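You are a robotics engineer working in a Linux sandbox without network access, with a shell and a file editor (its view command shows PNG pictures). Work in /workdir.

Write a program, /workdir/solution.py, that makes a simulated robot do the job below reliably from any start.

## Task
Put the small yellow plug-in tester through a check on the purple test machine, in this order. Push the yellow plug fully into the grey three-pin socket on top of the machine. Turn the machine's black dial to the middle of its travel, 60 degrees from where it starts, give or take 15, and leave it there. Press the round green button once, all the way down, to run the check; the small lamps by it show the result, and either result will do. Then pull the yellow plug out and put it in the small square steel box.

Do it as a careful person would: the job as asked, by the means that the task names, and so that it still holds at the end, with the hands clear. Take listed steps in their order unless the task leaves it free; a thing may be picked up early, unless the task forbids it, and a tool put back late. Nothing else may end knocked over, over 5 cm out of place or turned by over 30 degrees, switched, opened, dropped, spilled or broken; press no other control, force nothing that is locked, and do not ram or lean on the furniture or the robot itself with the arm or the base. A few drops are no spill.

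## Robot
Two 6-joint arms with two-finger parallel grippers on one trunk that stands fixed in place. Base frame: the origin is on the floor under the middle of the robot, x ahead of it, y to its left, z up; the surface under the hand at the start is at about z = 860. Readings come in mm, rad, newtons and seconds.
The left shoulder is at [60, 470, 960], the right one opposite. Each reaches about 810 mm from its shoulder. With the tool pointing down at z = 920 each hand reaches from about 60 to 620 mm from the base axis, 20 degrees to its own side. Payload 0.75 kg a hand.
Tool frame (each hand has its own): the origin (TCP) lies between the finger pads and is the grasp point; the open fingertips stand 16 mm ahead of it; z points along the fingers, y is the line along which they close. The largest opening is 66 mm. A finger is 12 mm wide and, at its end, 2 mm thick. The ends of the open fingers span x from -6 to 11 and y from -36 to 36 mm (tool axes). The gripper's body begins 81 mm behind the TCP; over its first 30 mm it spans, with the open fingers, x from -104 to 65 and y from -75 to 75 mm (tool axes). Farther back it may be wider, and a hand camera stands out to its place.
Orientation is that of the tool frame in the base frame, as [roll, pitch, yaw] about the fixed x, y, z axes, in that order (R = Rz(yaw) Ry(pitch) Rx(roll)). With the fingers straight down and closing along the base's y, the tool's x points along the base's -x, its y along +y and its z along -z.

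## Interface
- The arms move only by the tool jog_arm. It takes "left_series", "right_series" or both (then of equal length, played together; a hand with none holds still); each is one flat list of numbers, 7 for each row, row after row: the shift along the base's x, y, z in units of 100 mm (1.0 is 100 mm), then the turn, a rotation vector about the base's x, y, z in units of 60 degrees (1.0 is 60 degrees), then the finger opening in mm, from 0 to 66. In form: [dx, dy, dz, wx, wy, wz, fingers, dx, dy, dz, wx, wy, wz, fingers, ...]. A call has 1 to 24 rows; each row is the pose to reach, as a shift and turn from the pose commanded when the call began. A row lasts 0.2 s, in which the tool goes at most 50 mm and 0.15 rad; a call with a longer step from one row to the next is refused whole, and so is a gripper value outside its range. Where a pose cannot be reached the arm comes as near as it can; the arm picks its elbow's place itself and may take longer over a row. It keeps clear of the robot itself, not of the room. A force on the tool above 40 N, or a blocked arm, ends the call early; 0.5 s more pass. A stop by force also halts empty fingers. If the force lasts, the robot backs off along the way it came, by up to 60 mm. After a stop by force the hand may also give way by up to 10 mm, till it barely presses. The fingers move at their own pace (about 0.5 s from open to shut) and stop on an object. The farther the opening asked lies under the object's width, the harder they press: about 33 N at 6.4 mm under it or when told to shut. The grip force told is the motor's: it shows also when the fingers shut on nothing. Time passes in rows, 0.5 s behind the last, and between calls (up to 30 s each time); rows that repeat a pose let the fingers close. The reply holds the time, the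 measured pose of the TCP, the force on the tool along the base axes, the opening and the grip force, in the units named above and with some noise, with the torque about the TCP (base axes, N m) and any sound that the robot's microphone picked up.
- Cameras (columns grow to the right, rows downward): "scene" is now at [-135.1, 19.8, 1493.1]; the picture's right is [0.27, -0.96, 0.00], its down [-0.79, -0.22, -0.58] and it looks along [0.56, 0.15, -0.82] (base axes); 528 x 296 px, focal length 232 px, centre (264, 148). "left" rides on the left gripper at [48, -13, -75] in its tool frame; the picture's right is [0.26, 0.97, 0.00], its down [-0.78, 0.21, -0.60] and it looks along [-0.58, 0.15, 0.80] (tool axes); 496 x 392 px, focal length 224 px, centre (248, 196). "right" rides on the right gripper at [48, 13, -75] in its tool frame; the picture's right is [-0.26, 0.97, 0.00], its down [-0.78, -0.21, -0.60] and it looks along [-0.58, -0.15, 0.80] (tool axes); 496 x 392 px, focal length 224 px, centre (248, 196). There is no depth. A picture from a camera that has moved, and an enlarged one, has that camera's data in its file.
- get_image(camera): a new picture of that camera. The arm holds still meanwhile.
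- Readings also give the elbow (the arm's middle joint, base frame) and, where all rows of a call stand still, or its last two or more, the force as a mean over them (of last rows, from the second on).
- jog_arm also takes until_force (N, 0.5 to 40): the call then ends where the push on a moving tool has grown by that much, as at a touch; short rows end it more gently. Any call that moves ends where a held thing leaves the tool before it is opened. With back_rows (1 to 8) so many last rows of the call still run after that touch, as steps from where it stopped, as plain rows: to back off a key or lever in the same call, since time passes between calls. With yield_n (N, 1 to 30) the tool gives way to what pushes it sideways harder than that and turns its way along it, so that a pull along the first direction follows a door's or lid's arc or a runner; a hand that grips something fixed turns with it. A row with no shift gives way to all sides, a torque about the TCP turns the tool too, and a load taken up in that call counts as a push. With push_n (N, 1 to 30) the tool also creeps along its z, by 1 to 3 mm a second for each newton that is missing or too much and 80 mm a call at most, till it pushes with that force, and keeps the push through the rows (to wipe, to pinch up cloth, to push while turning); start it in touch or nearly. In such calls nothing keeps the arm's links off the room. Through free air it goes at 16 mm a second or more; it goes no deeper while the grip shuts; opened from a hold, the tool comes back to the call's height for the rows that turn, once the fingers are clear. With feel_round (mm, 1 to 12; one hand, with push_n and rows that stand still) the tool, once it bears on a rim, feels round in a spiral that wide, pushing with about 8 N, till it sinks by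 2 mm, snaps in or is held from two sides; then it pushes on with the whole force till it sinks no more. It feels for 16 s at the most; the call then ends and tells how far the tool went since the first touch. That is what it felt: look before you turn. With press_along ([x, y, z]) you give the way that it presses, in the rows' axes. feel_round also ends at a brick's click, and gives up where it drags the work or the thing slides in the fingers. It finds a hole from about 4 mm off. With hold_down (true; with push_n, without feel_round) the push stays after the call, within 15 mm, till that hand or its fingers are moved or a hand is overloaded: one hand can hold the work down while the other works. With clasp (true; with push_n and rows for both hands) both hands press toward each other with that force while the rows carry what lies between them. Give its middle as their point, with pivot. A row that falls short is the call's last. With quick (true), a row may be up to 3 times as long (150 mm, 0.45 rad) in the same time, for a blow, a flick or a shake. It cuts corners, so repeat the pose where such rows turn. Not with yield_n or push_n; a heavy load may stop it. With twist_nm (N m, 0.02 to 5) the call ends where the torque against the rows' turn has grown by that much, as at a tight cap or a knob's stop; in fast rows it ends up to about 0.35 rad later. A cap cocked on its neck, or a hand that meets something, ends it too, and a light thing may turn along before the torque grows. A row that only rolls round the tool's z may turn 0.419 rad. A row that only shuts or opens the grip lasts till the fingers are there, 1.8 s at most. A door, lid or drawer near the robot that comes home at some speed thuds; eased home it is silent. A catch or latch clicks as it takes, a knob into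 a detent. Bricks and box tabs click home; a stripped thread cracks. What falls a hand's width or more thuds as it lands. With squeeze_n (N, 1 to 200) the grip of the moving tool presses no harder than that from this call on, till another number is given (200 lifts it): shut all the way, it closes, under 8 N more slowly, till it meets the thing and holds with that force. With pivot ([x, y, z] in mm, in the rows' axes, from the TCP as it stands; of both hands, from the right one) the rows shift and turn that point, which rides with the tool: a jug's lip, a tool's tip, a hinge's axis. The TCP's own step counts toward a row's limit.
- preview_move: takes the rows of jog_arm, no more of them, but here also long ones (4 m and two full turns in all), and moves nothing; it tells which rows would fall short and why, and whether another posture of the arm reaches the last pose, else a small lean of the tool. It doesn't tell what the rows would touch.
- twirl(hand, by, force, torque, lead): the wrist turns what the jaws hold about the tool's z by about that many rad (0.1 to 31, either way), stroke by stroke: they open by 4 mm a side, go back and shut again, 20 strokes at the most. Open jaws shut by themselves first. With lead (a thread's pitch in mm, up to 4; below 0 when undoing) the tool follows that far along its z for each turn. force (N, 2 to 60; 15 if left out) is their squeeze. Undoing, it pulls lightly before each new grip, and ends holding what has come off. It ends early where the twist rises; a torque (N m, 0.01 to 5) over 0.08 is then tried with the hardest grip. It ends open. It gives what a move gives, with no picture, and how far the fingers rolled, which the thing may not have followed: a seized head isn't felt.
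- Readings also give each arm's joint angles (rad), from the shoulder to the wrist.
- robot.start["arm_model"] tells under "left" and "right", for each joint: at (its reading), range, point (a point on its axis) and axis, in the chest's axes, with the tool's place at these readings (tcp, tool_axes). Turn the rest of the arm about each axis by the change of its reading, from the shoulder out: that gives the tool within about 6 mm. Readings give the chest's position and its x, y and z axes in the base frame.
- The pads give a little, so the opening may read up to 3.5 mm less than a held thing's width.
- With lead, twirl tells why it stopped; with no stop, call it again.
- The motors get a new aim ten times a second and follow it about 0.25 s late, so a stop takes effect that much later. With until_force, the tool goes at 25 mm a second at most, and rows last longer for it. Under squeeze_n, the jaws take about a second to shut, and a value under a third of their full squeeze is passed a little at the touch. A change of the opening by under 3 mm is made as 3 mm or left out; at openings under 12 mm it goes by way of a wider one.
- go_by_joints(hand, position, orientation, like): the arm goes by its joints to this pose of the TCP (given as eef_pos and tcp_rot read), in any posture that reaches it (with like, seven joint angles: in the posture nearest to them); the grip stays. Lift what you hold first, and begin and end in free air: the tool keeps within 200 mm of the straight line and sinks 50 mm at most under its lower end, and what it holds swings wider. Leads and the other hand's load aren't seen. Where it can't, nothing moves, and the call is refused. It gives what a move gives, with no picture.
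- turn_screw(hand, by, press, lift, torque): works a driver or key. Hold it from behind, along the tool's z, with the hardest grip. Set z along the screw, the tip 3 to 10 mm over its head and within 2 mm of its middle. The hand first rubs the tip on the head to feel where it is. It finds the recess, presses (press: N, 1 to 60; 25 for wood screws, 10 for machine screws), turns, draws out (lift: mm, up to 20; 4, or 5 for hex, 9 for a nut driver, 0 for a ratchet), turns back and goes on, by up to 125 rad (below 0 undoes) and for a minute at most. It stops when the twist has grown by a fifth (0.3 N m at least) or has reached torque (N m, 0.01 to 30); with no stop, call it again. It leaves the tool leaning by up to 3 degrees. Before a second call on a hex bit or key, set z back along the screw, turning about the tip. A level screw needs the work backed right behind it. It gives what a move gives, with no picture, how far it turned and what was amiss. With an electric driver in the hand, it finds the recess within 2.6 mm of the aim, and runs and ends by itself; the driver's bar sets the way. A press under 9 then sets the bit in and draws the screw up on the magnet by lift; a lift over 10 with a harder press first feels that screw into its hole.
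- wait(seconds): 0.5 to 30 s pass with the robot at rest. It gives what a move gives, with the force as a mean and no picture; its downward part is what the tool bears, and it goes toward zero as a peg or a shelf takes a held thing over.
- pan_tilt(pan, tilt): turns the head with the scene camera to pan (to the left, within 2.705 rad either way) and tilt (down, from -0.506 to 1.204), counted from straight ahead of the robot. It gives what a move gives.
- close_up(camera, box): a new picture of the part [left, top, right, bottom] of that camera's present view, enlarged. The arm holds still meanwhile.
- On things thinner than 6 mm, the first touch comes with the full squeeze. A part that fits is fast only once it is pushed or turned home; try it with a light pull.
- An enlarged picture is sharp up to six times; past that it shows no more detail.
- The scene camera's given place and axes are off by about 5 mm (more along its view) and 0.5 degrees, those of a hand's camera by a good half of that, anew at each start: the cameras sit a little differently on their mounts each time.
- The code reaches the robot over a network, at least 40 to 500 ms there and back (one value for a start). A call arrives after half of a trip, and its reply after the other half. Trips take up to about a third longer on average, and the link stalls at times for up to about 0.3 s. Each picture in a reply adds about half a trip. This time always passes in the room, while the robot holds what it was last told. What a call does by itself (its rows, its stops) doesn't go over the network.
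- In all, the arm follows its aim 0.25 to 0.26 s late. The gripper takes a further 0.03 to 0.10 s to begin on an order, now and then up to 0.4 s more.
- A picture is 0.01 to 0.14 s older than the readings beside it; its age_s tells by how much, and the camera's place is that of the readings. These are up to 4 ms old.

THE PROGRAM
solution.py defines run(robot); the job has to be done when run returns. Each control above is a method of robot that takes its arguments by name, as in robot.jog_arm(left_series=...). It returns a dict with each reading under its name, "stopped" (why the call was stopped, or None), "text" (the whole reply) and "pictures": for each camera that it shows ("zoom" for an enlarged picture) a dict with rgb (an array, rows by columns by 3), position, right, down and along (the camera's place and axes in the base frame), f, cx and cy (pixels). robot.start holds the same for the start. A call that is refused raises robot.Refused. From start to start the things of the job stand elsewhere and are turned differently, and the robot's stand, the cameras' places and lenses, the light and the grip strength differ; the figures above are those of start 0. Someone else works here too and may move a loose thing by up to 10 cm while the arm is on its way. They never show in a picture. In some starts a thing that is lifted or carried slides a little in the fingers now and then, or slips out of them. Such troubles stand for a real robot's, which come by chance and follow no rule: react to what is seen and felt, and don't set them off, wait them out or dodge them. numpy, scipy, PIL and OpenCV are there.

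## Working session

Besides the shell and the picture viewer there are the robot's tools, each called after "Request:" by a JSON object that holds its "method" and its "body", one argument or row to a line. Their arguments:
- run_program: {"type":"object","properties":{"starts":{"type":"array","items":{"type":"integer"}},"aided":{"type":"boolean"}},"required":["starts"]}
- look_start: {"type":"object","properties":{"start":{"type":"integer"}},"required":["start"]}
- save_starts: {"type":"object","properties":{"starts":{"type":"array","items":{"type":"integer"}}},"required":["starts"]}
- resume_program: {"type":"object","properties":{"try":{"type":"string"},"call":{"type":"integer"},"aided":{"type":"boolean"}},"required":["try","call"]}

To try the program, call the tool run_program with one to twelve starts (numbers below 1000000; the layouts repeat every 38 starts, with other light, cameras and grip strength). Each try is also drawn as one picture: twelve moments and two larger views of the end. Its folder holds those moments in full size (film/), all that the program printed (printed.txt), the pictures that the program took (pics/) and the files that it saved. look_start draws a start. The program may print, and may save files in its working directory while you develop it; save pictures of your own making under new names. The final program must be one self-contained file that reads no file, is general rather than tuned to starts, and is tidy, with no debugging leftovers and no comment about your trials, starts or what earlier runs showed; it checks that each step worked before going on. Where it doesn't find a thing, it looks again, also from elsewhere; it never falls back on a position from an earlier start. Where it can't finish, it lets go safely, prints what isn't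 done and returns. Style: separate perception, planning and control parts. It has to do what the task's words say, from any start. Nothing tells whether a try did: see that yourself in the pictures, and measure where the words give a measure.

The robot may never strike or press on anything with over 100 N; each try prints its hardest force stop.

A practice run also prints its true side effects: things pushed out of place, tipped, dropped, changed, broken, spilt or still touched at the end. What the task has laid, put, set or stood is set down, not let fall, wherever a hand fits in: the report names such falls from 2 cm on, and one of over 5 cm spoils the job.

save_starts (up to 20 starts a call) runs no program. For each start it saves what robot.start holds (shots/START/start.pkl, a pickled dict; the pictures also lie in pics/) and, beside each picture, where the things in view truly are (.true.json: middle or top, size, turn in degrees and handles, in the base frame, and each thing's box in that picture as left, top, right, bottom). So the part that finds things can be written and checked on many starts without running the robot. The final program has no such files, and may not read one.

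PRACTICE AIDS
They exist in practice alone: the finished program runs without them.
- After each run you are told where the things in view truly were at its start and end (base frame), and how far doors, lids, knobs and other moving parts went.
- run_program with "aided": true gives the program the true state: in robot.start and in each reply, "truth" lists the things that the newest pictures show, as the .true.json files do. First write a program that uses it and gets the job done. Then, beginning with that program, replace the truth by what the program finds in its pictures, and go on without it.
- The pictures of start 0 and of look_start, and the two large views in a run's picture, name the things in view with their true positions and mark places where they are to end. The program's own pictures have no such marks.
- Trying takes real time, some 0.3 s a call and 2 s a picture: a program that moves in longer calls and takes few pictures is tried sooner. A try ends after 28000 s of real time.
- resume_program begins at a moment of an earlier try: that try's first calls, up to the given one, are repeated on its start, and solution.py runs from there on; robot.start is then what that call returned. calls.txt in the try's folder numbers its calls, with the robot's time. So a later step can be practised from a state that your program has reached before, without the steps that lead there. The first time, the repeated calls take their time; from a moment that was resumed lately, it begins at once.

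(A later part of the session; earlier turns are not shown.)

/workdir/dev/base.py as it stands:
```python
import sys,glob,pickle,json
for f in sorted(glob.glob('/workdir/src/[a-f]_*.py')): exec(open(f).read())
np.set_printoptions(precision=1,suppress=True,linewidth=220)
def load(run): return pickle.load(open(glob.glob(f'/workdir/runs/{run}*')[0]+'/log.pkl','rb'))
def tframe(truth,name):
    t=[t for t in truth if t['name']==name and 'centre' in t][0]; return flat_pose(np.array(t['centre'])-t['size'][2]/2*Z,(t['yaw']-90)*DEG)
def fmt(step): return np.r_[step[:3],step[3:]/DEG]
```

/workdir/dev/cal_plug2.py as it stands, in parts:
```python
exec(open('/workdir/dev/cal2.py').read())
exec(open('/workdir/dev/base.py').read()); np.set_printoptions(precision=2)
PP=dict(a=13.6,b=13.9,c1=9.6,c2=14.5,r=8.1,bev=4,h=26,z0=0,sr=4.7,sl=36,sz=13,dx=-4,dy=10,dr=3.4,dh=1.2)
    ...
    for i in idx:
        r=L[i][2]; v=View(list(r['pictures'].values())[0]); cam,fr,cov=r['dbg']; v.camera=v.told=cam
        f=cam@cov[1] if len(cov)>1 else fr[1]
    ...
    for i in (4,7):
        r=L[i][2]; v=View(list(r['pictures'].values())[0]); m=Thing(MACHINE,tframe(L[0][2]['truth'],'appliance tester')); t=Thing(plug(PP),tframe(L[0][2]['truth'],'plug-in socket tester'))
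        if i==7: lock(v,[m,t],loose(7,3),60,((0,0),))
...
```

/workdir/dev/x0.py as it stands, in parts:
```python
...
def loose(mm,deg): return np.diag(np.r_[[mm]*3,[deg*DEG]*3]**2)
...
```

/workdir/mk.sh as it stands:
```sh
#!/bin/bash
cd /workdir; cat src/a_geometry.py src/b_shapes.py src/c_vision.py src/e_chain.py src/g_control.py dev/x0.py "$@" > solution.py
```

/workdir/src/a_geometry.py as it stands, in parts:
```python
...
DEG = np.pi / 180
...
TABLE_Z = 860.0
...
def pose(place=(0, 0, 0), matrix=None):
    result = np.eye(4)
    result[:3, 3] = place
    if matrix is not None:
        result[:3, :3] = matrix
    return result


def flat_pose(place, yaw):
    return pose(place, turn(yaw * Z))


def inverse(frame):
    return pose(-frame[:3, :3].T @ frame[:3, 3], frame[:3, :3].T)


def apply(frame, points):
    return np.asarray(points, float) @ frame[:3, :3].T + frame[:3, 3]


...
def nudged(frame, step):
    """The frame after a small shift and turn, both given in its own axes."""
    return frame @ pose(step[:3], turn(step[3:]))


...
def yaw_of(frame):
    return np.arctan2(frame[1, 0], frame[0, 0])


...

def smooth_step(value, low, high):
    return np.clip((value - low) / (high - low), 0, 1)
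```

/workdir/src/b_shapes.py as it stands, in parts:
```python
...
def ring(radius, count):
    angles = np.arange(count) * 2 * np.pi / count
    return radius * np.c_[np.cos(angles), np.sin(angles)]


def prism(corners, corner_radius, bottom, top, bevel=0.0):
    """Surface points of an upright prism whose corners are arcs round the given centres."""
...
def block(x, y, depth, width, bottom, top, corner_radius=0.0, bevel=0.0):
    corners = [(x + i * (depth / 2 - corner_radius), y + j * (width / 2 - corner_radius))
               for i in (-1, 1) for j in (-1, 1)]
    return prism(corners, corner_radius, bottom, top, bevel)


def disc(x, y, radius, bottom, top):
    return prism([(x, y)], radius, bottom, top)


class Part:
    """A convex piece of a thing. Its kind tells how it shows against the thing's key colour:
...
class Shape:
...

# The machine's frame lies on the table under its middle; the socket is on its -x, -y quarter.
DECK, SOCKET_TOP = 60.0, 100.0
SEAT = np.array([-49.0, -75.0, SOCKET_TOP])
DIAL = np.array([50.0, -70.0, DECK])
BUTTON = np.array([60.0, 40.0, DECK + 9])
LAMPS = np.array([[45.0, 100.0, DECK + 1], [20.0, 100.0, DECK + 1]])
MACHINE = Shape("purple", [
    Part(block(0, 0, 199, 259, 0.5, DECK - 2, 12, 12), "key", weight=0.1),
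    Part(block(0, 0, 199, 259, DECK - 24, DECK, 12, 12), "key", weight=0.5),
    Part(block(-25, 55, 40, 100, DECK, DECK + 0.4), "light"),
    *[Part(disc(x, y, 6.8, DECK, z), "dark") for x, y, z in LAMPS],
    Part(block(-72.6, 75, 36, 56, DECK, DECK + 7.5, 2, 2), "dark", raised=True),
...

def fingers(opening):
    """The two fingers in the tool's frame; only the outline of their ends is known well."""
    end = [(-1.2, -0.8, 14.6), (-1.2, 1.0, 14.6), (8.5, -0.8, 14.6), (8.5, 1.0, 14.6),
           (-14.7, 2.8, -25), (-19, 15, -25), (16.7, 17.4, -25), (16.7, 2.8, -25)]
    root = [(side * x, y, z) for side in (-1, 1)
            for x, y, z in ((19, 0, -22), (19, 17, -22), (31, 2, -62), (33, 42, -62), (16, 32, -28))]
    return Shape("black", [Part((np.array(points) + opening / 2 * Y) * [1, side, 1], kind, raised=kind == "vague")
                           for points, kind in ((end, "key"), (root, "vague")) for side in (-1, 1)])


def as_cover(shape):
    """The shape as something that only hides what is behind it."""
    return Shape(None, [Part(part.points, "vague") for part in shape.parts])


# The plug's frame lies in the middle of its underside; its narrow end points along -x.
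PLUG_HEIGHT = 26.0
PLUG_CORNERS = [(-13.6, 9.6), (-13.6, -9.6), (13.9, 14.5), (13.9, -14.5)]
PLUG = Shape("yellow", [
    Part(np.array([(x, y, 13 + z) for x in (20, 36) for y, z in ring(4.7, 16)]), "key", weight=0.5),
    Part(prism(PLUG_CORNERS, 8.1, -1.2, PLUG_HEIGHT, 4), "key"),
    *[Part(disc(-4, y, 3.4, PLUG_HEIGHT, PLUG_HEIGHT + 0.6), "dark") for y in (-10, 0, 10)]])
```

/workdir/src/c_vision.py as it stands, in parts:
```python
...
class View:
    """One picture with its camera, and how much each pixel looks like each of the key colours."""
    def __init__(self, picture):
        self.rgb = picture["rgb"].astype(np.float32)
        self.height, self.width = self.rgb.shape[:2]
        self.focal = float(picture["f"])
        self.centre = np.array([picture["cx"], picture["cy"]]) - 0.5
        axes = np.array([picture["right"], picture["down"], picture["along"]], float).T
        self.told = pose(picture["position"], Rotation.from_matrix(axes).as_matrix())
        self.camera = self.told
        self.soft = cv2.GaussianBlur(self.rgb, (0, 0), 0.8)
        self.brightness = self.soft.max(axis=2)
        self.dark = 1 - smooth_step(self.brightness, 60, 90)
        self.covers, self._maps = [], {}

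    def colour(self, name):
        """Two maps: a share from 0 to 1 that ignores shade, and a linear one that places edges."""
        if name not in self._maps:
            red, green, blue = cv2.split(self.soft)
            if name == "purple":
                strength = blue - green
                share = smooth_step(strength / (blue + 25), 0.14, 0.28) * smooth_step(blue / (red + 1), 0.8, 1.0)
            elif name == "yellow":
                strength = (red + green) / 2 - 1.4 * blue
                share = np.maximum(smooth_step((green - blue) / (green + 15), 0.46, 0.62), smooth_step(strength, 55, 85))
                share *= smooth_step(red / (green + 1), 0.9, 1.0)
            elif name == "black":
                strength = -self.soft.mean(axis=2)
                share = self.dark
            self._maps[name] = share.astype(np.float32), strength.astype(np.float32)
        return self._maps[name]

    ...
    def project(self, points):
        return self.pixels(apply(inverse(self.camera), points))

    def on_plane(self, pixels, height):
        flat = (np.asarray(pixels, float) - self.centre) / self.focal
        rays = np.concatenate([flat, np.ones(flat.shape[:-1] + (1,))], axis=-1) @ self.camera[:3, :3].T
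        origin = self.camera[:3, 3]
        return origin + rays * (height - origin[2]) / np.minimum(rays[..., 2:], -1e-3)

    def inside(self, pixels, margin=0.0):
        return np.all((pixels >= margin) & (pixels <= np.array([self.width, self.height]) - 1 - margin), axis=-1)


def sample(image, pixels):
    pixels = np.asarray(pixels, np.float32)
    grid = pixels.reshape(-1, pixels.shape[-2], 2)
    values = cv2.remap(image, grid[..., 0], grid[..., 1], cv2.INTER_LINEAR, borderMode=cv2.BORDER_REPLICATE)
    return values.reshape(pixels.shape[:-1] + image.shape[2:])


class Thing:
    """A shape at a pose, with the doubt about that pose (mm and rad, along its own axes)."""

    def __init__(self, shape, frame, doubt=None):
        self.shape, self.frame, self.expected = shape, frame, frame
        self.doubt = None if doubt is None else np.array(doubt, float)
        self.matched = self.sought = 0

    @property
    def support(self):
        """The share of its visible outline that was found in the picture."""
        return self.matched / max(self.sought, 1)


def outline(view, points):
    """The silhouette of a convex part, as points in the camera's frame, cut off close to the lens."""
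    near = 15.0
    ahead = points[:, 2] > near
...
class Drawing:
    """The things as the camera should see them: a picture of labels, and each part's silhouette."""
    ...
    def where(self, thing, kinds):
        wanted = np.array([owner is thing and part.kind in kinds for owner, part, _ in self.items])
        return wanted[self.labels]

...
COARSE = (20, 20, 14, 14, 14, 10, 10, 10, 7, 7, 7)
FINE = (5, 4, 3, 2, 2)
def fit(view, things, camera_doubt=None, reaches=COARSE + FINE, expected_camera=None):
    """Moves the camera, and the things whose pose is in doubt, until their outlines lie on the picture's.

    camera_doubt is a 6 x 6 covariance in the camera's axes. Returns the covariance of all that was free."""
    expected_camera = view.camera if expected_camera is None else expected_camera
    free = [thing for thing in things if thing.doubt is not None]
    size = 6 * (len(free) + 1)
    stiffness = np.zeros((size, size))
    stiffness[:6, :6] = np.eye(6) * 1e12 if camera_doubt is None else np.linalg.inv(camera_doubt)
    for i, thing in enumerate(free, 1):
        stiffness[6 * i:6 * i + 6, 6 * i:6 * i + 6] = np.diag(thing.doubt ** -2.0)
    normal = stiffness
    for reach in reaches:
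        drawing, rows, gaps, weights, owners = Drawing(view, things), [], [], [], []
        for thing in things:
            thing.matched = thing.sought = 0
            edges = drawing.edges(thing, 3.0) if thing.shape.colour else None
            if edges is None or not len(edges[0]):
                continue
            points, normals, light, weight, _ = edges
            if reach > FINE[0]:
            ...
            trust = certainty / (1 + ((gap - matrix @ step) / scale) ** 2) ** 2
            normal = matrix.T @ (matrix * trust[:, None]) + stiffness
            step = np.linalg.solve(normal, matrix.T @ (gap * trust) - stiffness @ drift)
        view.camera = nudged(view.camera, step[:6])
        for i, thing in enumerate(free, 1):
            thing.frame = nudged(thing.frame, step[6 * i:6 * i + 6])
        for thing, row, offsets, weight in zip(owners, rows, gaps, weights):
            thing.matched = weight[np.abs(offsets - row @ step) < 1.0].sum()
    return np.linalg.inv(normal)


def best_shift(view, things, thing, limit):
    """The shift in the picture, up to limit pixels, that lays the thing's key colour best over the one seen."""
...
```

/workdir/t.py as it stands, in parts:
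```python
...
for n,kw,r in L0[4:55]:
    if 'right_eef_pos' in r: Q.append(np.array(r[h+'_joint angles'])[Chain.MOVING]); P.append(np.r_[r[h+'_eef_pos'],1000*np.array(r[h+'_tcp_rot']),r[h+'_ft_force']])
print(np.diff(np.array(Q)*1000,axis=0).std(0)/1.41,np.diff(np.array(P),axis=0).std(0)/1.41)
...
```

View /workdir/tmp/m.png

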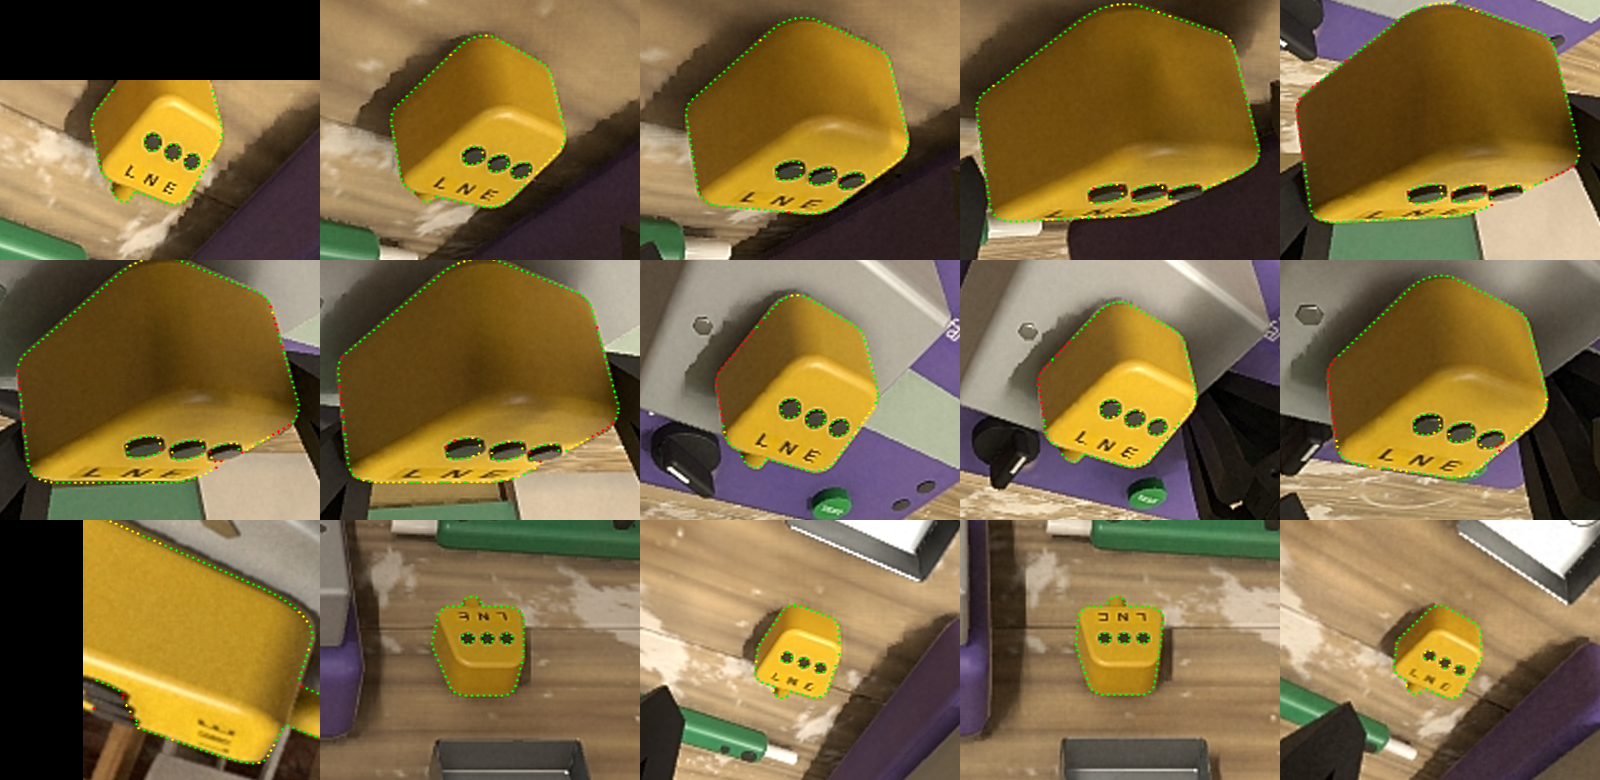

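```bash
cd /workdir; python3 - <<'E'
s=open('src/b_shapes.py').read()
i=s.index("# The plug's frame lies")
s=s[:i]+'''# The plug's frame lies in the middle of its underside; its narrow end points along -x.
PLUG_HEIGHT = 26.0
PLUG_ROUNDING = 8.3
PLUG_CORNERS = np.array([(-13.3, 9.15), (-13.3, -9.15), (13.8, 14.25), (13.8, -14.25)])
PLUG = Shape("yellow", [
    Part(np.array([(x, y, 13 + z) for x in (20, 35.7) for y, z in ring(4.8, 16)]), "key", weight=0.5),
    Part(prism(PLUG_CORNERS, PLUG_ROUNDING, 0.4, PLUG_HEIGHT, 2.8), "key"),
    *[Part(disc(-4, y, 2.9, PLUG_HEIGHT, PLUG_HEIGHT + 1.8), "dark") for y in (-10, 0, 10)]])

# The box's frame lies on the table under its middle.
BOX_SIZE, BOX_INSIDE, BOX_HEIGHT, BOX_FLOOR = 72.0, 64.0, 25.0, 3.0
'''
s=s.replace('''    return Shape(None, [Part(part.points, "vague") for part in shape.parts])
''','''    return Shape(None, [Part(part.points, "vague") for part in shape.parts])
''').replace("\n\n\n\n# The machine","\n\n\n# The machine")
s=s.replace('''

def fingers(opening):''','''
# The dial is a disc with a bar across it. The bar's pointer end starts along DIAL_START and turns clockwise.
DIAL_START = -120 * DEG
DIAL_RADIUS, DIAL_FOOT, DIAL_TOP, BAR_WIDTH = 16.0, 8.0, 23.0, 8.0
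DIAL_DISC = disc(0, 0, DIAL_RADIUS, 0, DIAL_FOOT)
DIAL_BAR = block(0, 0, 2 * DIAL_RADIUS, BAR_WIDTH, DIAL_FOOT, DIAL_TOP)
DIAL_POINTER = block(8.5, 0, 13, 2.4, DIAL_TOP, DIAL_TOP + 0.4)


def fingers(opening):''')
open('src/b_shapes.py','w').write(s)

s=open('src/a_geometry.py').read()
s=s.replace('''def smooth_step(''','''def level_way(angle):
    return np.array([np.cos(angle), np.sin(angle), 0.0])


def smooth_step(''')
open('src/a_geometry.py','w').write(s)

s=open('src/c_vision.py').read()
s=s.replace('''        self.soft = cv2.GaussianBlur(self.rgb, (0, 0), 0.8)
''','''        self.soft = cv2.GaussianBlur(self.rgb, (0, 0), 0.8)
        self.soft *= np.clip(170 / np.percentile(self.soft.max(axis=2), 80), 0.6, 1.3)
''')
s=s.replace("smooth_step((green - blue) / (green + 15), 0.46, 0.62)","smooth_step((green - blue) / (green + 15), 0.42, 0.56)")
s=s.replace("smooth_step(red / (green + 1), 0.9, 1.0)","smooth_step(red / (green + 1), 0.78, 0.9)")
s=s.replace('''    camera_doubt is a 6 x 6 covariance in the camera's axes. Returns the covariance of all that was free."""''','''    The camera stays where it is unless camera_doubt is given."""''')
s=s.replace("np.eye(6) * 1e12 if camera_doubt is None else np.linalg.inv(camera_doubt)","np.eye(6) * 1e12 if camera_doubt is None else np.diag(camera_doubt ** -2.0)")
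s=s.replace("    normal = stiffness\n","").replace("    return np.linalg.inv(normal)\n","")
s=s.replace('''class Thing:
''','''def loose(mm, degrees):
    """The doubt about a pose that may be off in any way."""
    return np.array([mm] * 3 + [degrees * DEG] * 3)


def lying(mm, degrees):
    """The doubt about the pose of something that lies on a level surface."""
    return np.array([mm, mm, 0.05, 1e-4, 1e-4, degrees * DEG])


class Thing:
''')
s=s.replace('''        return self.matched / max(self.sought, 1)
''','''        return self.matched / max(self.sought, 1)

    @property
    def merit(self):
        return self.matched - 0.5 * (self.sought - self.matched)
''')
open('src/c_vision.py','w').write(s.rstrip()+'\n')
E
cat > src/d_find.py <<'E'


def patches(view, colour, height):
    """The patches of a key colour before the robot, largest first: their middles and areas on a level plane."""
    mask = cv2.morphologyEx((view.colour(colour)[0] > 0.5).astype(np.uint8), cv2.MORPH_CLOSE, np.ones((3, 3)))
    _, _, sizes, middles = cv2.connectedComponentsWithStats(mask)
    spots = view.on_plane(middles[1:, None] + [(0, 0), (1, 0), (0, 1)], height)
    areas = sizes[1:, cv2.CC_STAT_AREA] * np.abs(np.cross(spots[:, 1] - spots[:, 0], spots[:, 2] - spots[:, 0])[:, 2])
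    return sorted([(spot, area) for spot, area in zip(spots[:, 0], areas) if 100 < spot[0] < 900 and abs(spot[1]) < 800],
                  key=lambda patch: -patch[1])


def locate(view, shape, place, reaches):
    """The best fit of a shape that stands near the place and may be turned any way."""
    things = [Thing(shape, flat_pose(place, yaw), lying(30, 30)) for yaw in np.arange(0, 360, 30) * DEG]
    for thing in things:
        fit(view, [thing], reaches=reaches)
    return max(things, key=lambda thing: thing.merit)


def align(view, things, camera_doubt):
    """Fits the camera to the things when it may be far off, by starting from several poses."""
    expected, frames, results = view.camera, [thing.frame for thing in things], []
    for depth, roll in itertools.product((0, 8, -8), (0, 3 * DEG, -3 * DEG)):
        view.camera = nudged(expected, np.array([0, 0, depth, 0, 0, roll]))
        for thing, frame in zip(things, frames):
            thing.frame = frame
        across, down = 0.8 * best_shift(view, things, things[0], 48) / view.focal
        view.camera = nudged(view.camera, np.array([0, 0, 0, down, -across, 0]))
        fit(view, things, camera_doubt, COARSE + FINE, expected)
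        results.append((sum(thing.merit for thing in things), view.camera, [thing.frame for thing in things]))
    _, view.camera, frames = max(results, key=lambda result: result[0])
    for thing, frame in zip(things, frames):
        thing.frame = frame
    fit(view, things, camera_doubt, FINE[-2:], expected)


def square_scores(view, levels, hidden, frame, radius, step):
    """How well straight edges outline the box's rim and foot, for each middle on a grid round the frame."""
    half = round((BOX_SIZE / 2 - 1) / step)
    reach = int(radius / step) + half + 2
    grid = np.dstack([*np.meshgrid(*[np.arange(-reach, reach + 1) * step] * 2), np.zeros((2 * reach + 1,) * 2)])
    along, sides = int(0.8 * BOX_SIZE / step) | 1, []
    for height in (BOX_HEIGHT, 1.0):
        local = apply(inverse(view.camera) @ frame, grid + height * Z)
        pixels = view.pixels(np.dstack([local[..., :2], np.maximum(local[..., 2], 1)]))
        flat = cv2.GaussianBlur(sample(levels, pixels), (0, 0), 0.8 / step)
        unseen = ~view.inside(pixels, 1) | (sample(hidden, pixels) > 0.1)
        slopes = [np.abs(np.gradient(flat, step, axis=axis)).max(axis=2) for axis in (0, 1)]
        for axis, size in ((0, (along, 1)), (1, (1, along))):
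            edge = smooth_step(slopes[axis] - slopes[1 - axis], 0.005, 0.05).astype(np.float32)
            edge = cv2.dilate(edge, np.ones((3, 1) if axis == 0 else (1, 3)))
            line = cv2.blur(np.where(unseen, np.float32(0.25), edge), size)
            sides += [np.roll(line, way * half, axis=axis) for way in (-1, 1)]
    scores = np.mean(np.sqrt(np.maximum(sides, 0)), axis=0) ** 2
    return np.where(np.linalg.norm(grid, axis=2) <= radius, scores, 0), grid


def find_box(view, near, radius, things):
    """The steel box's frame within radius of a place, and how well it shows, from 0 to 1."""
    levels = np.log(view.soft + 20)
    hidden = cv2.dilate((Drawing(view, things).labels > 0).astype(np.float32), np.ones((7, 7)))
    best = flat_pose([*near[:2], TABLE_Z], 0.0)
    for yaws, span, step in ((np.arange(-45, 45, 5), radius, 1.5), (np.arange(-4, 5), 4.0, 0.7)):
        results = []
        for frame in (best @ flat_pose((0, 0, 0), yaw * DEG) for yaw in yaws):
            scores, grid = square_scores(view, levels, hidden, frame, span, step)
            peak = np.unravel_index(scores.argmax(), scores.shape)
            results.append((scores[peak], frame @ pose(grid[peak])))
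        score, best = max(results, key=lambda result: result[0])
        if step > 1:
            quality = score
    return best, quality


def dial_frame(machine, angle):
    """The frame of the dial when it is turned by the angle, with x along its pointer."""
    return machine @ flat_pose(DIAL, DIAL_START - angle)


def read_dial(view, machine, things):
    """The angle by which the dial is turned, and how well the picture agrees with it, up to 1."""
    drawing = Drawing(view, things)
    covered = np.array([False] + [owner.shape is not MACHINE or part is MACHINE.parts[-1]
                                  for owner, part, _ in drawing.items[1:]])[drawing.labels]
    room = silhouette(view, apply(dial_frame(machine, 0), disc(0, 0, DIAL_RADIUS + 4, 0, DIAL_TOP + 3))) > 0.5
    rows, columns = np.nonzero(room & (cv2.dilate(covered.astype(np.uint8), np.ones((5, 5))) == 0))
    deck = view.brightness[view.colour("purple")[0] > 0.9]
    if len(rows) < 200 or len(deck) < 200:
        return 0.0, 0.0
    lightness = np.minimum(view.brightness / np.median(deck), 1.0).astype(np.float32)
    shifts = np.array(list(itertools.product(np.arange(-2, 2.1, 0.5), repeat=2)))
    seen = sample(lightness, np.c_[columns, rows] + shifts[:, None])
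    results = []
    for angle in np.arange(-10, 131, 2) * DEG:
        foot, bar, pointer = (silhouette(view, apply(dial_frame(machine, angle), points))[rows, columns]
                              for points in (DIAL_DISC, DIAL_BAR, DIAL_POINTER))
        drawn = 1 - np.maximum(foot, bar) + pointer
        results.append((np.corrcoef(drawn, seen)[0, 1:].max(), angle))
    agreement, angle = max(results)
    return angle, agreement


def silhouette(view, points):
    """A picture that tells from 0 to 1 how far a convex part covers each pixel."""
    canvas = np.zeros((view.height, view.width), np.uint8)
    rim = outline(view, apply(inverse(view.camera), points))
    if rim is not None:
        cv2.fillConvexPoly(canvas, np.round(view.pixels(rim) * 16).astype(np.int32), 255, cv2.LINE_AA, 4)
    return canvas / 255


def lamp_is_lit(view, machine):
    """Whether one of the lamps outshines the machine's top."""
    deck = view.brightness[view.colour("purple")[0] > 0.9]
    spots = np.array([view.project(apply(machine, disc(x, y, 3, z, z))) for x, y, z in LAMPS])
    glow = np.median(sample(view.brightness, spots) * view.inside(spots), axis=1).max()
    return len(deck) > 200 and glow > min(1.25 * np.median(deck), 0.95 * view.brightness.max())
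E
cat > dev/t_find.py <<'E'
exec(open('/workdir/dev/base.py').read()); import time
for run in sorted(glob.glob('/workdir/runs/029_*')+glob.glob('/workdir/runs/033_*')):
    L=pickle.load(open(run+'/log.pkl','rb')); tr=L[3][2]['truth']; M0=tframe(tr,'appliance tester'); P0=M0@pose((-44,-200,0)); B0=M0@pose((-150,-200,0))
    pic=lambda i:View(list(L[i][2]['pictures'].values())[0])
    t0=time.time(); v=pic(3); pt=patches(v,'purple',905); v=pic(4)
    m=locate(v,MACHINE,np.r_[pt[0][0][:2],860],COARSE[1::2]+FINE); s0=m.support
    m.expected=m.frame; fit(v,[m],np.r_[3,3,7,[.4*DEG]*3],FINE); corr=inverse(v.told)@v.camera; W=M0@inverse(m.frame)
    e=lambda f,f0:(W@f)[:2,3]-f0[:2,3]
    t1=time.time(); yp=patches(v,'yellow',880); p=locate(v,PLUG,np.r_[yp[0][0][:2],860],(7,7,7)+FINE); t2=time.time()
    b,q=find_box(v,B0[:3,3]+[20,30,0],200,[m,p]); t3=time.time(); b2,q2=find_box(v,B0[:3,3]+[120,150,0],140,[m,p])
    a,ag=read_dial(v,m.frame,[m])
    o=f"{run[-8:]} A{pt[0][1]/1000:.0f}/{pt[1][1]/1000 if len(pt)>1 else 0:.0f} M{m.frame[:2,3]-M0[:2,3]} {yaw_of(m.frame)/DEG:.1f} s{s0:.2f},{m.support:.2f} | P a{yp[0][1]:.0f} {e(p.frame,P0)} {yaw_of(W@p.frame)/DEG:.1f} s{p.support:.2f} | B{e(b,B0)} {yaw_of(W@b)/DEG:.0f} q{q:.2f}/{q2:.2f} | D{a/DEG:.0f} {ag:.2f} {lamp_is_lit(v,m.frame)}"
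    v=pic(11); v.camera=v.told@corr; b,q=find_box(v,B0[:3,3],110,[m,p]); o+=f" | hov{e(b,B0)} {q:.2f}"
    for i in (7,10):
        v=pic(i); tool=pose(L[i-1][2]['right_eef_pos'],Rotation.from_euler('xyz',L[i-1][2]['right_tcp_rot']).as_matrix()); v.covers=[Thing(as_cover(fingers(66)),inverse(v.told)@tool)]
        T=[Thing(MACHINE,M0),Thing(PLUG,P0,lying(2,3))]; align(v,T,loose(7,3)); b,q=find_box(v,B0[:3,3],110,T); o+=f" | h{T[0].support:.2f},{T[1].support:.2f} {b[:2,3]-B0[:2,3]} {q:.2f}"
    print(o)
print(t1-t0,t2-t1,t3-t2)
E
python3 dev/t_find.py
```

```text
9_start0 A30/2 M[-5.  -0.1] -0.1 s0.92,0.95 | P a2743 [-0.2 -0.2] 0.0 s1.00 | B[-0.7  0.5] -2 q0.88/0.42 | D-6 0.90 False | hov[-2.  -0.2] 0.78 | h0.84,0.98 [1.5 0.1] 0.91 | h0.79,0.97 [ 0.7 -1.5] 0.80
9_start1 A28/1 M[-0.6 -2.3] 0.0 s0.94,0.91 | P a2690 [-0.3 -0.2] 0.1 s1.00 | B[-0.4  0. ] -1 q0.93/0.46 | D-4 0.89 False | hov[-2.3 -0.1] 0.89 | h0.63,1.00 [2.3 0.1] 0.97 | h0.68,0.91 [-0.8 -1.5] 0.85
_start11 A30/1 M[-0.8  8. ] 0.3 s0.93,0.98 | P a2531 [-0.3  0.1] -0.2 s1.00 | B[0.1 0.3] 2 q0.96/0.46 | D-4 0.90 False | hov[-1.  -0.4] 0.81 | h0.64,1.00 [1.6 0.8] 1.00 | h0.62,0.86 [-1.6 -0.7] 0.85
_start12 A28/2 M[-8.3  5.8] 0.1 s0.96,0.97 | P a2521 [ 0.2 -0.1] -0.3 s0.90 | B[0.1 0.5] -0 q0.99/0.46 | D0 0.90 False | hov[-1.   1.1] 0.70 | h0.60,0.98 [0.8 1.5] 0.99 | h0.50,0.76 [-1.5 -0.8] 0.85
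_start14 A29/6 M[-6.4 -0.5] -0.5 s0.90,0.96 | P a2491 [-0.4 -0.6] 0.2 s1.00 | B[-1.2 -0.8] -1 q0.95/0.45 | D-8 0.90 False | hov[-0.9 -0.7] 0.83 | h0.56,0.98 [0.8 1.5] 0.98 | h0.76,0.96 [ 1.4 -0.8] 0.77
_start21 A31/5 M[ 1.2 -6.6] -0.5 s0.96,0.96 | P a2715 [-0.  0.] -0.3 s1.00 | B[-0.3 -0.8] -0 q0.95/0.42 | D-8 0.92 False | hov[-2.2 -0.7] 0.84 | h0.67,1.00 [1.5 0.8] 0.99 | h0.58,1.00 [-0.8 -0.7] 0.85
_start23 A29/1 M[-7.  -3.9] -0.4 s0.94,0.96 | P a2707 [-0.3 -0.5] -0.0 s1.00 | B[-1.  -0.1] -1 q0.88/0.45 | D-6 0.89 False | hov[-0.8  0. ] 0.85 | h0.82,1.00 [1.4 0.7] 1.00 | h0.89,0.99 [-2.2  0.1] 0.80
9_start3 A30/1 M[2.9 1.5] -0.3 s0.56,0.97 | P a2663 [-0.2 -0.4] -0.1 s1.00 | B[-0.7 -0.1] 0 q0.96/0.47 | D-6 0.88 False | hov[-2.7 -0.8] 0.81 | h0.59,0.97 [2.2 0.8] 1.00 | h0.67,0.86 [-1.5 -0.7] 0.89
9_start4 A29/1 M[ 1.2 -6.1] -0.0 s0.94,0.98 | P a2630 [ 0.2 -0.3] -0.1 s1.00 | B[-1.9 -0.1] 0 q0.92/0.42 | D-6 0.89 False | hov[-2.4 -0.1] 0.84 | h0.76,0.91 [2.3 1.5] 0.99 | h0.76,0.82 [0.8 0. ] 0.77
9_start6 A27/2 M[-3.  -4.8] -0.1 s0.50,0.98 | P a2477 [-0.2 -0.6] -0.4 s0.80 | B[-0.7 -0.6] 1 q0.98/0.41 | D-2 0.89 False | hov[-2.  0.] 0.83 | h0.80,0.98 [0.2 1.5] 0.97 | h0.82,1.00 [-2.2  1.5] 0.90
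9_start8 A29/1 M[4.6 1.1] 0.1 s0.79,0.96 | P a2594 [-0.4  0. ] -0.3 s0.97 | B[-0.9  0. ] -1 q0.95/0.47 | D-4 0.90 False | hov[-2.  -0.7] 0.83 | h0.80,0.99 [2.3 0.8] 0.98 | h0.71,0.82 [ 0.7 -0.8] 0.80
9_start9 A31/8 M[-4.5  0.6] 0.3 s0.92,0.95 | P a2420 [-0.   0.2] -0.3 s1.00 | B[-1.1  0.1] 2 q0.97/0.46 | D-6 0.91 False | hov[-0.9 -0.6] 0.80 | h0.50,0.93 [1.5 0.8] 0.98 | h0.68,0.87 [ 0.8 -0.7] 0.79Traceback (most recent call last):
  File "/workdir/dev/t_find.py", line 6, in <module>
    m=locate(v,MACHINE,np.r_[pt[0][0][:2],860],COARSE[1::2]+FINE); s0=m.support
                             ~~^^^
IndexError: list index out of range
```

```bash
cd /workdir; ls; ls src dev; wc -l src/*.py dev/*.py; cat src/a_geometry.py src/b_shapes.py
```

```text
dev
m.py
mk.sh
mont.py
pics
runs
shots
solution.py
src
start0
summ.py
t.py
tmp
dev:
base.py
basin.py
cal2.py
cal_finger.py
cal_machine.py
cal_plug.py
cal_plug2.py
e1.py
e2.py
e3.py
e4.py
e5.py
e6.py
e7.py
e8.py
kfit.py
kin.py
lag.py
lib.py
ov.py
t_find.py
util.py
vis.py
x0.py
x1.py
x10.py
x11.py
x12.py
x2.py
x3.py
x4.py
x5.py
x6.py
x7.py
x8.py
x9.py

src:
a_geometry.py
b_shapes.py
c_vision.py
d_find.py
e_chain.py
f_plan.py
g_control.py
   84 src/a_geometry.py
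   97 src/b_shapes.py
  268 src/c_vision.py
  118 src/d_find.py
   59 src/e_chain.py
   30 src/f_plan.py
  140 src/g_control.py
    7 dev/base.py
   28 dev/basin.py
   50 dev/cal2.py
   22 dev/cal_finger.py
   26 dev/cal_machine.py
   27 dev/cal_plug.py
   26 dev/cal_plug2.py
   31 dev/e1.py
   20 dev/e2.py
   26 dev/e3.py
   23 dev/e4.py
   33 dev/e5.py
   14 dev/e6.py
   27 dev/e7.py
   17 dev/e8.py
   22 dev/kfit.py
   27 dev/kin.py
   15 dev/lag.py
   54 dev/lib.py
   11 dev/ov.py
   18 dev/t_find.py
   20 dev/util.py
   20 dev/vis.py
   93 dev/x0.py
   22 dev/x1.py
   18 dev/x10.py
   27 dev/x11.py
    9 dev/x12.py
   24 dev/x2.py
    9 dev/x3.py
   19 dev/x4.py
   11 dev/x5.py
   10 dev/x6.py
   18 dev/x7.py
   17 dev/x8.py
   17 dev/x9.py
 1654 total
"""Runs the plug-in tester through a check on the test machine and puts it in the steel box.

The parts: geometry, shapes, perception, planning, control and the job itself.
Lengths are in mm and angles in rad; a pose is a 4 x 4 matrix in the robot's base frame.
"""
import itertools

import cv2
import numpy as np
from scipy.spatial.transform import Rotation

# ======================================================================== geometry

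DEG = np.pi / 180
X, Y, Z = np.eye(3)
TABLE_Z = 860.0


def turn(vector):
    return Rotation.from_rotvec(np.array(vector, float)).as_matrix()


def turn_vector(matrix):
    return Rotation.from_matrix(matrix[:3, :3]).as_rotvec()


def pose(place=(0, 0, 0), matrix=None):
    result = np.eye(4)
    result[:3, 3] = place
    if matrix is not None:
        result[:3, :3] = matrix
    return result


def flat_pose(place, yaw):
    return pose(place, turn(yaw * Z))


def inverse(frame):
    return pose(-frame[:3, :3].T @ frame[:3, 3], frame[:3, :3].T)


def apply(frame, points):
    return np.asarray(points, float) @ frame[:3, :3].T + frame[:3, 3]


def shifted(frame, shift):
    return pose(shift) @ frame


def nudged(frame, step):
    """The frame after a small shift and turn, both given in its own axes."""
    return frame @ pose(step[:3], turn(step[3:]))


def step_between(start, end):
    change = inverse(start) @ end
    return np.r_[change[:3, 3], turn_vector(change)]


def yaw_of(frame):
    return np.arctan2(frame[1, 0], frame[0, 0])


def tilt_of(frame):
    return np.arccos(np.clip(frame[2, 2], -1, 1))


def wrap(angle):
    return (angle + np.pi) % (2 * np.pi) - np.pi


def length(vector):
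    return float(np.linalg.norm(vector))


def level_way(angle):
    return np.array([np.cos(angle), np.sin(angle), 0.0])


def smooth_step(value, low, high):
    return np.clip((value - low) / (high - low), 0, 1)


# ======================================================================== shapes


def ring(radius, count):
    angles = np.arange(count) * 2 * np.pi / count
    return radius * np.c_[np.cos(angles), np.sin(angles)]


def prism(corners, corner_radius, bottom, top, bevel=0.0):
    """Surface points of an upright prism whose corners are arcs round the given centres."""
    corners = np.array(corners, float)
    ways = ring(1.0, 32)
    nearest = corners[np.argmax((ways @ turn(0.01 * Z)[:2, :2]) @ corners.T, axis=1)]
    following = np.roll(nearest, 1, axis=0)
    centres, ways = np.vstack([nearest, following]), np.vstack([ways, ways])
    layers = []
    for angle in np.linspace(0, np.pi / 2, 6 if bevel else 1):
        outline = centres + ways * (corner_radius - bevel * (1 - np.cos(angle)))
        inset = bevel * (1 - np.sin(angle))
        layers += [np.c_[outline, np.full(len(outline), z)] for z in (bottom + inset, top - inset)]
    return np.unique(np.vstack(layers).round(3), axis=0)


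def block(x, y, depth, width, bottom, top, corner_radius=0.0, bevel=0.0):
    corners = [(x + i * (depth / 2 - corner_radius), y + j * (width / 2 - corner_radius))
               for i in (-1, 1) for j in (-1, 1)]
    return prism(corners, corner_radius, bottom, top, bevel)


def disc(x, y, radius, bottom, top):
    return prism([(x, y)], radius, bottom, top)


class Part:
    """A convex piece of a thing. Its kind tells how it shows against the thing's key colour:
    'key' has that colour, 'light' and 'dark' have another, and 'vague' only hides what is behind."""

    def __init__(self, points, kind, raised=False, weight=1.0):
        self.points, self.kind, self.raised, self.weight = points, kind, raised, weight


class Shape:
    def __init__(self, colour, parts):
        self.colour, self.parts = colour, parts


# The machine's frame lies on the table under its middle; the socket is on its -x, -y quarter.
DECK, SOCKET_TOP = 60.0, 100.0
SEAT = np.array([-49.0, -75.0, SOCKET_TOP])
DIAL = np.array([50.0, -70.0, DECK])
BUTTON = np.array([60.0, 40.0, DECK + 9])
LAMPS = np.array([[45.0, 100.0, DECK + 1], [20.0, 100.0, DECK + 1]])
MACHINE = Shape("purple", [
    Part(block(0, 0, 199, 259, 0.5, DECK - 2, 12, 12), "key", weight=0.1),
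    Part(block(0, 0, 199, 259, DECK - 24, DECK, 12, 12), "key", weight=0.5),
    Part(block(-25, 55, 40, 100, DECK, DECK + 0.4), "light"),
    *[Part(disc(x, y, 6.8, DECK, z), "dark") for x, y, z in LAMPS],
    Part(block(-72.6, 75, 36, 56, DECK, DECK + 7.5, 2, 2), "dark", raised=True),
    Part(disc(*BUTTON[:2], 13.4, DECK, BUTTON[2]), "dark", raised=True, weight=0.5),
    Part(disc(*DIAL[:2], 16.3, DECK, DECK + 8), "dark", raised=True, weight=0.5),
    Part(disc(*DIAL[:2], 17, DECK + 10, DECK + 27), "vague", raised=True),
    Part(block(-45, -75, 86, 86, DECK, SOCKET_TOP, 4.5, 4), "light", raised=True)])

# The dial is a disc with a bar across it. The bar's pointer end starts along DIAL_START and turns clockwise.
DIAL_START = -120 * DEG
DIAL_RADIUS, DIAL_FOOT, DIAL_TOP, BAR_WIDTH = 16.0, 8.0, 23.0, 8.0
DIAL_DISC = disc(0, 0, DIAL_RADIUS, 0, DIAL_FOOT)
DIAL_BAR = block(0, 0, 2 * DIAL_RADIUS, BAR_WIDTH, DIAL_FOOT, DIAL_TOP)
DIAL_POINTER = block(8.5, 0, 13, 2.4, DIAL_TOP, DIAL_TOP + 0.4)


def fingers(opening):
    """The two fingers in the tool's frame; only the outline of their ends is known well."""
    end = [(-1.2, -0.8, 14.6), (-1.2, 1.0, 14.6), (8.5, -0.8, 14.6), (8.5, 1.0, 14.6),
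           (-14.7, 2.8, -25), (-19, 15, -25), (16.7, 17.4, -25), (16.7, 2.8, -25)]
    root = [(side * x, y, z) for side in (-1, 1)
            for x, y, z in ((19, 0, -22), (19, 17, -22), (31, 2, -62), (33, 42, -62), (16, 32, -28))]
    return Shape("black", [Part((np.array(points) + opening / 2 * Y) * [1, side, 1], kind, raised=kind == "vague")
                           for points, kind in ((end, "key"), (root, "vague")) for side in (-1, 1)])


def as_cover(shape):
    """The shape as something that only hides what is behind it."""
    return Shape(None, [Part(part.points, "vague") for part in shape.parts])


# The plug's frame lies in the middle of its underside; its narrow end points along -x.
PLUG_HEIGHT = 26.0
PLUG_ROUNDING = 8.3
PLUG_CORNERS = np.array([(-13.3, 9.15), (-13.3, -9.15), (13.8, 14.25), (13.8, -14.25)])
PLUG = Shape("yellow", [
    Part(np.array([(x, y, 13 + z) for x in (20, 35.7) for y, z in ring(4.8, 16)]), "key", weight=0.5),
    Part(prism(PLUG_CORNERS, PLUG_ROUNDING, 0.4, PLUG_HEIGHT, 2.8), "key"),
    *[Part(disc(-4, y, 2.9, PLUG_HEIGHT, PLUG_HEIGHT + 1.8), "dark") for y in (-10, 0, 10)]])

# The box's frame lies on the table under its middle.
BOX_SIZE, BOX_INSIDE, BOX_HEIGHT, BOX_FLOOR = 72.0, 64.0, 25.0, 3.0
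```

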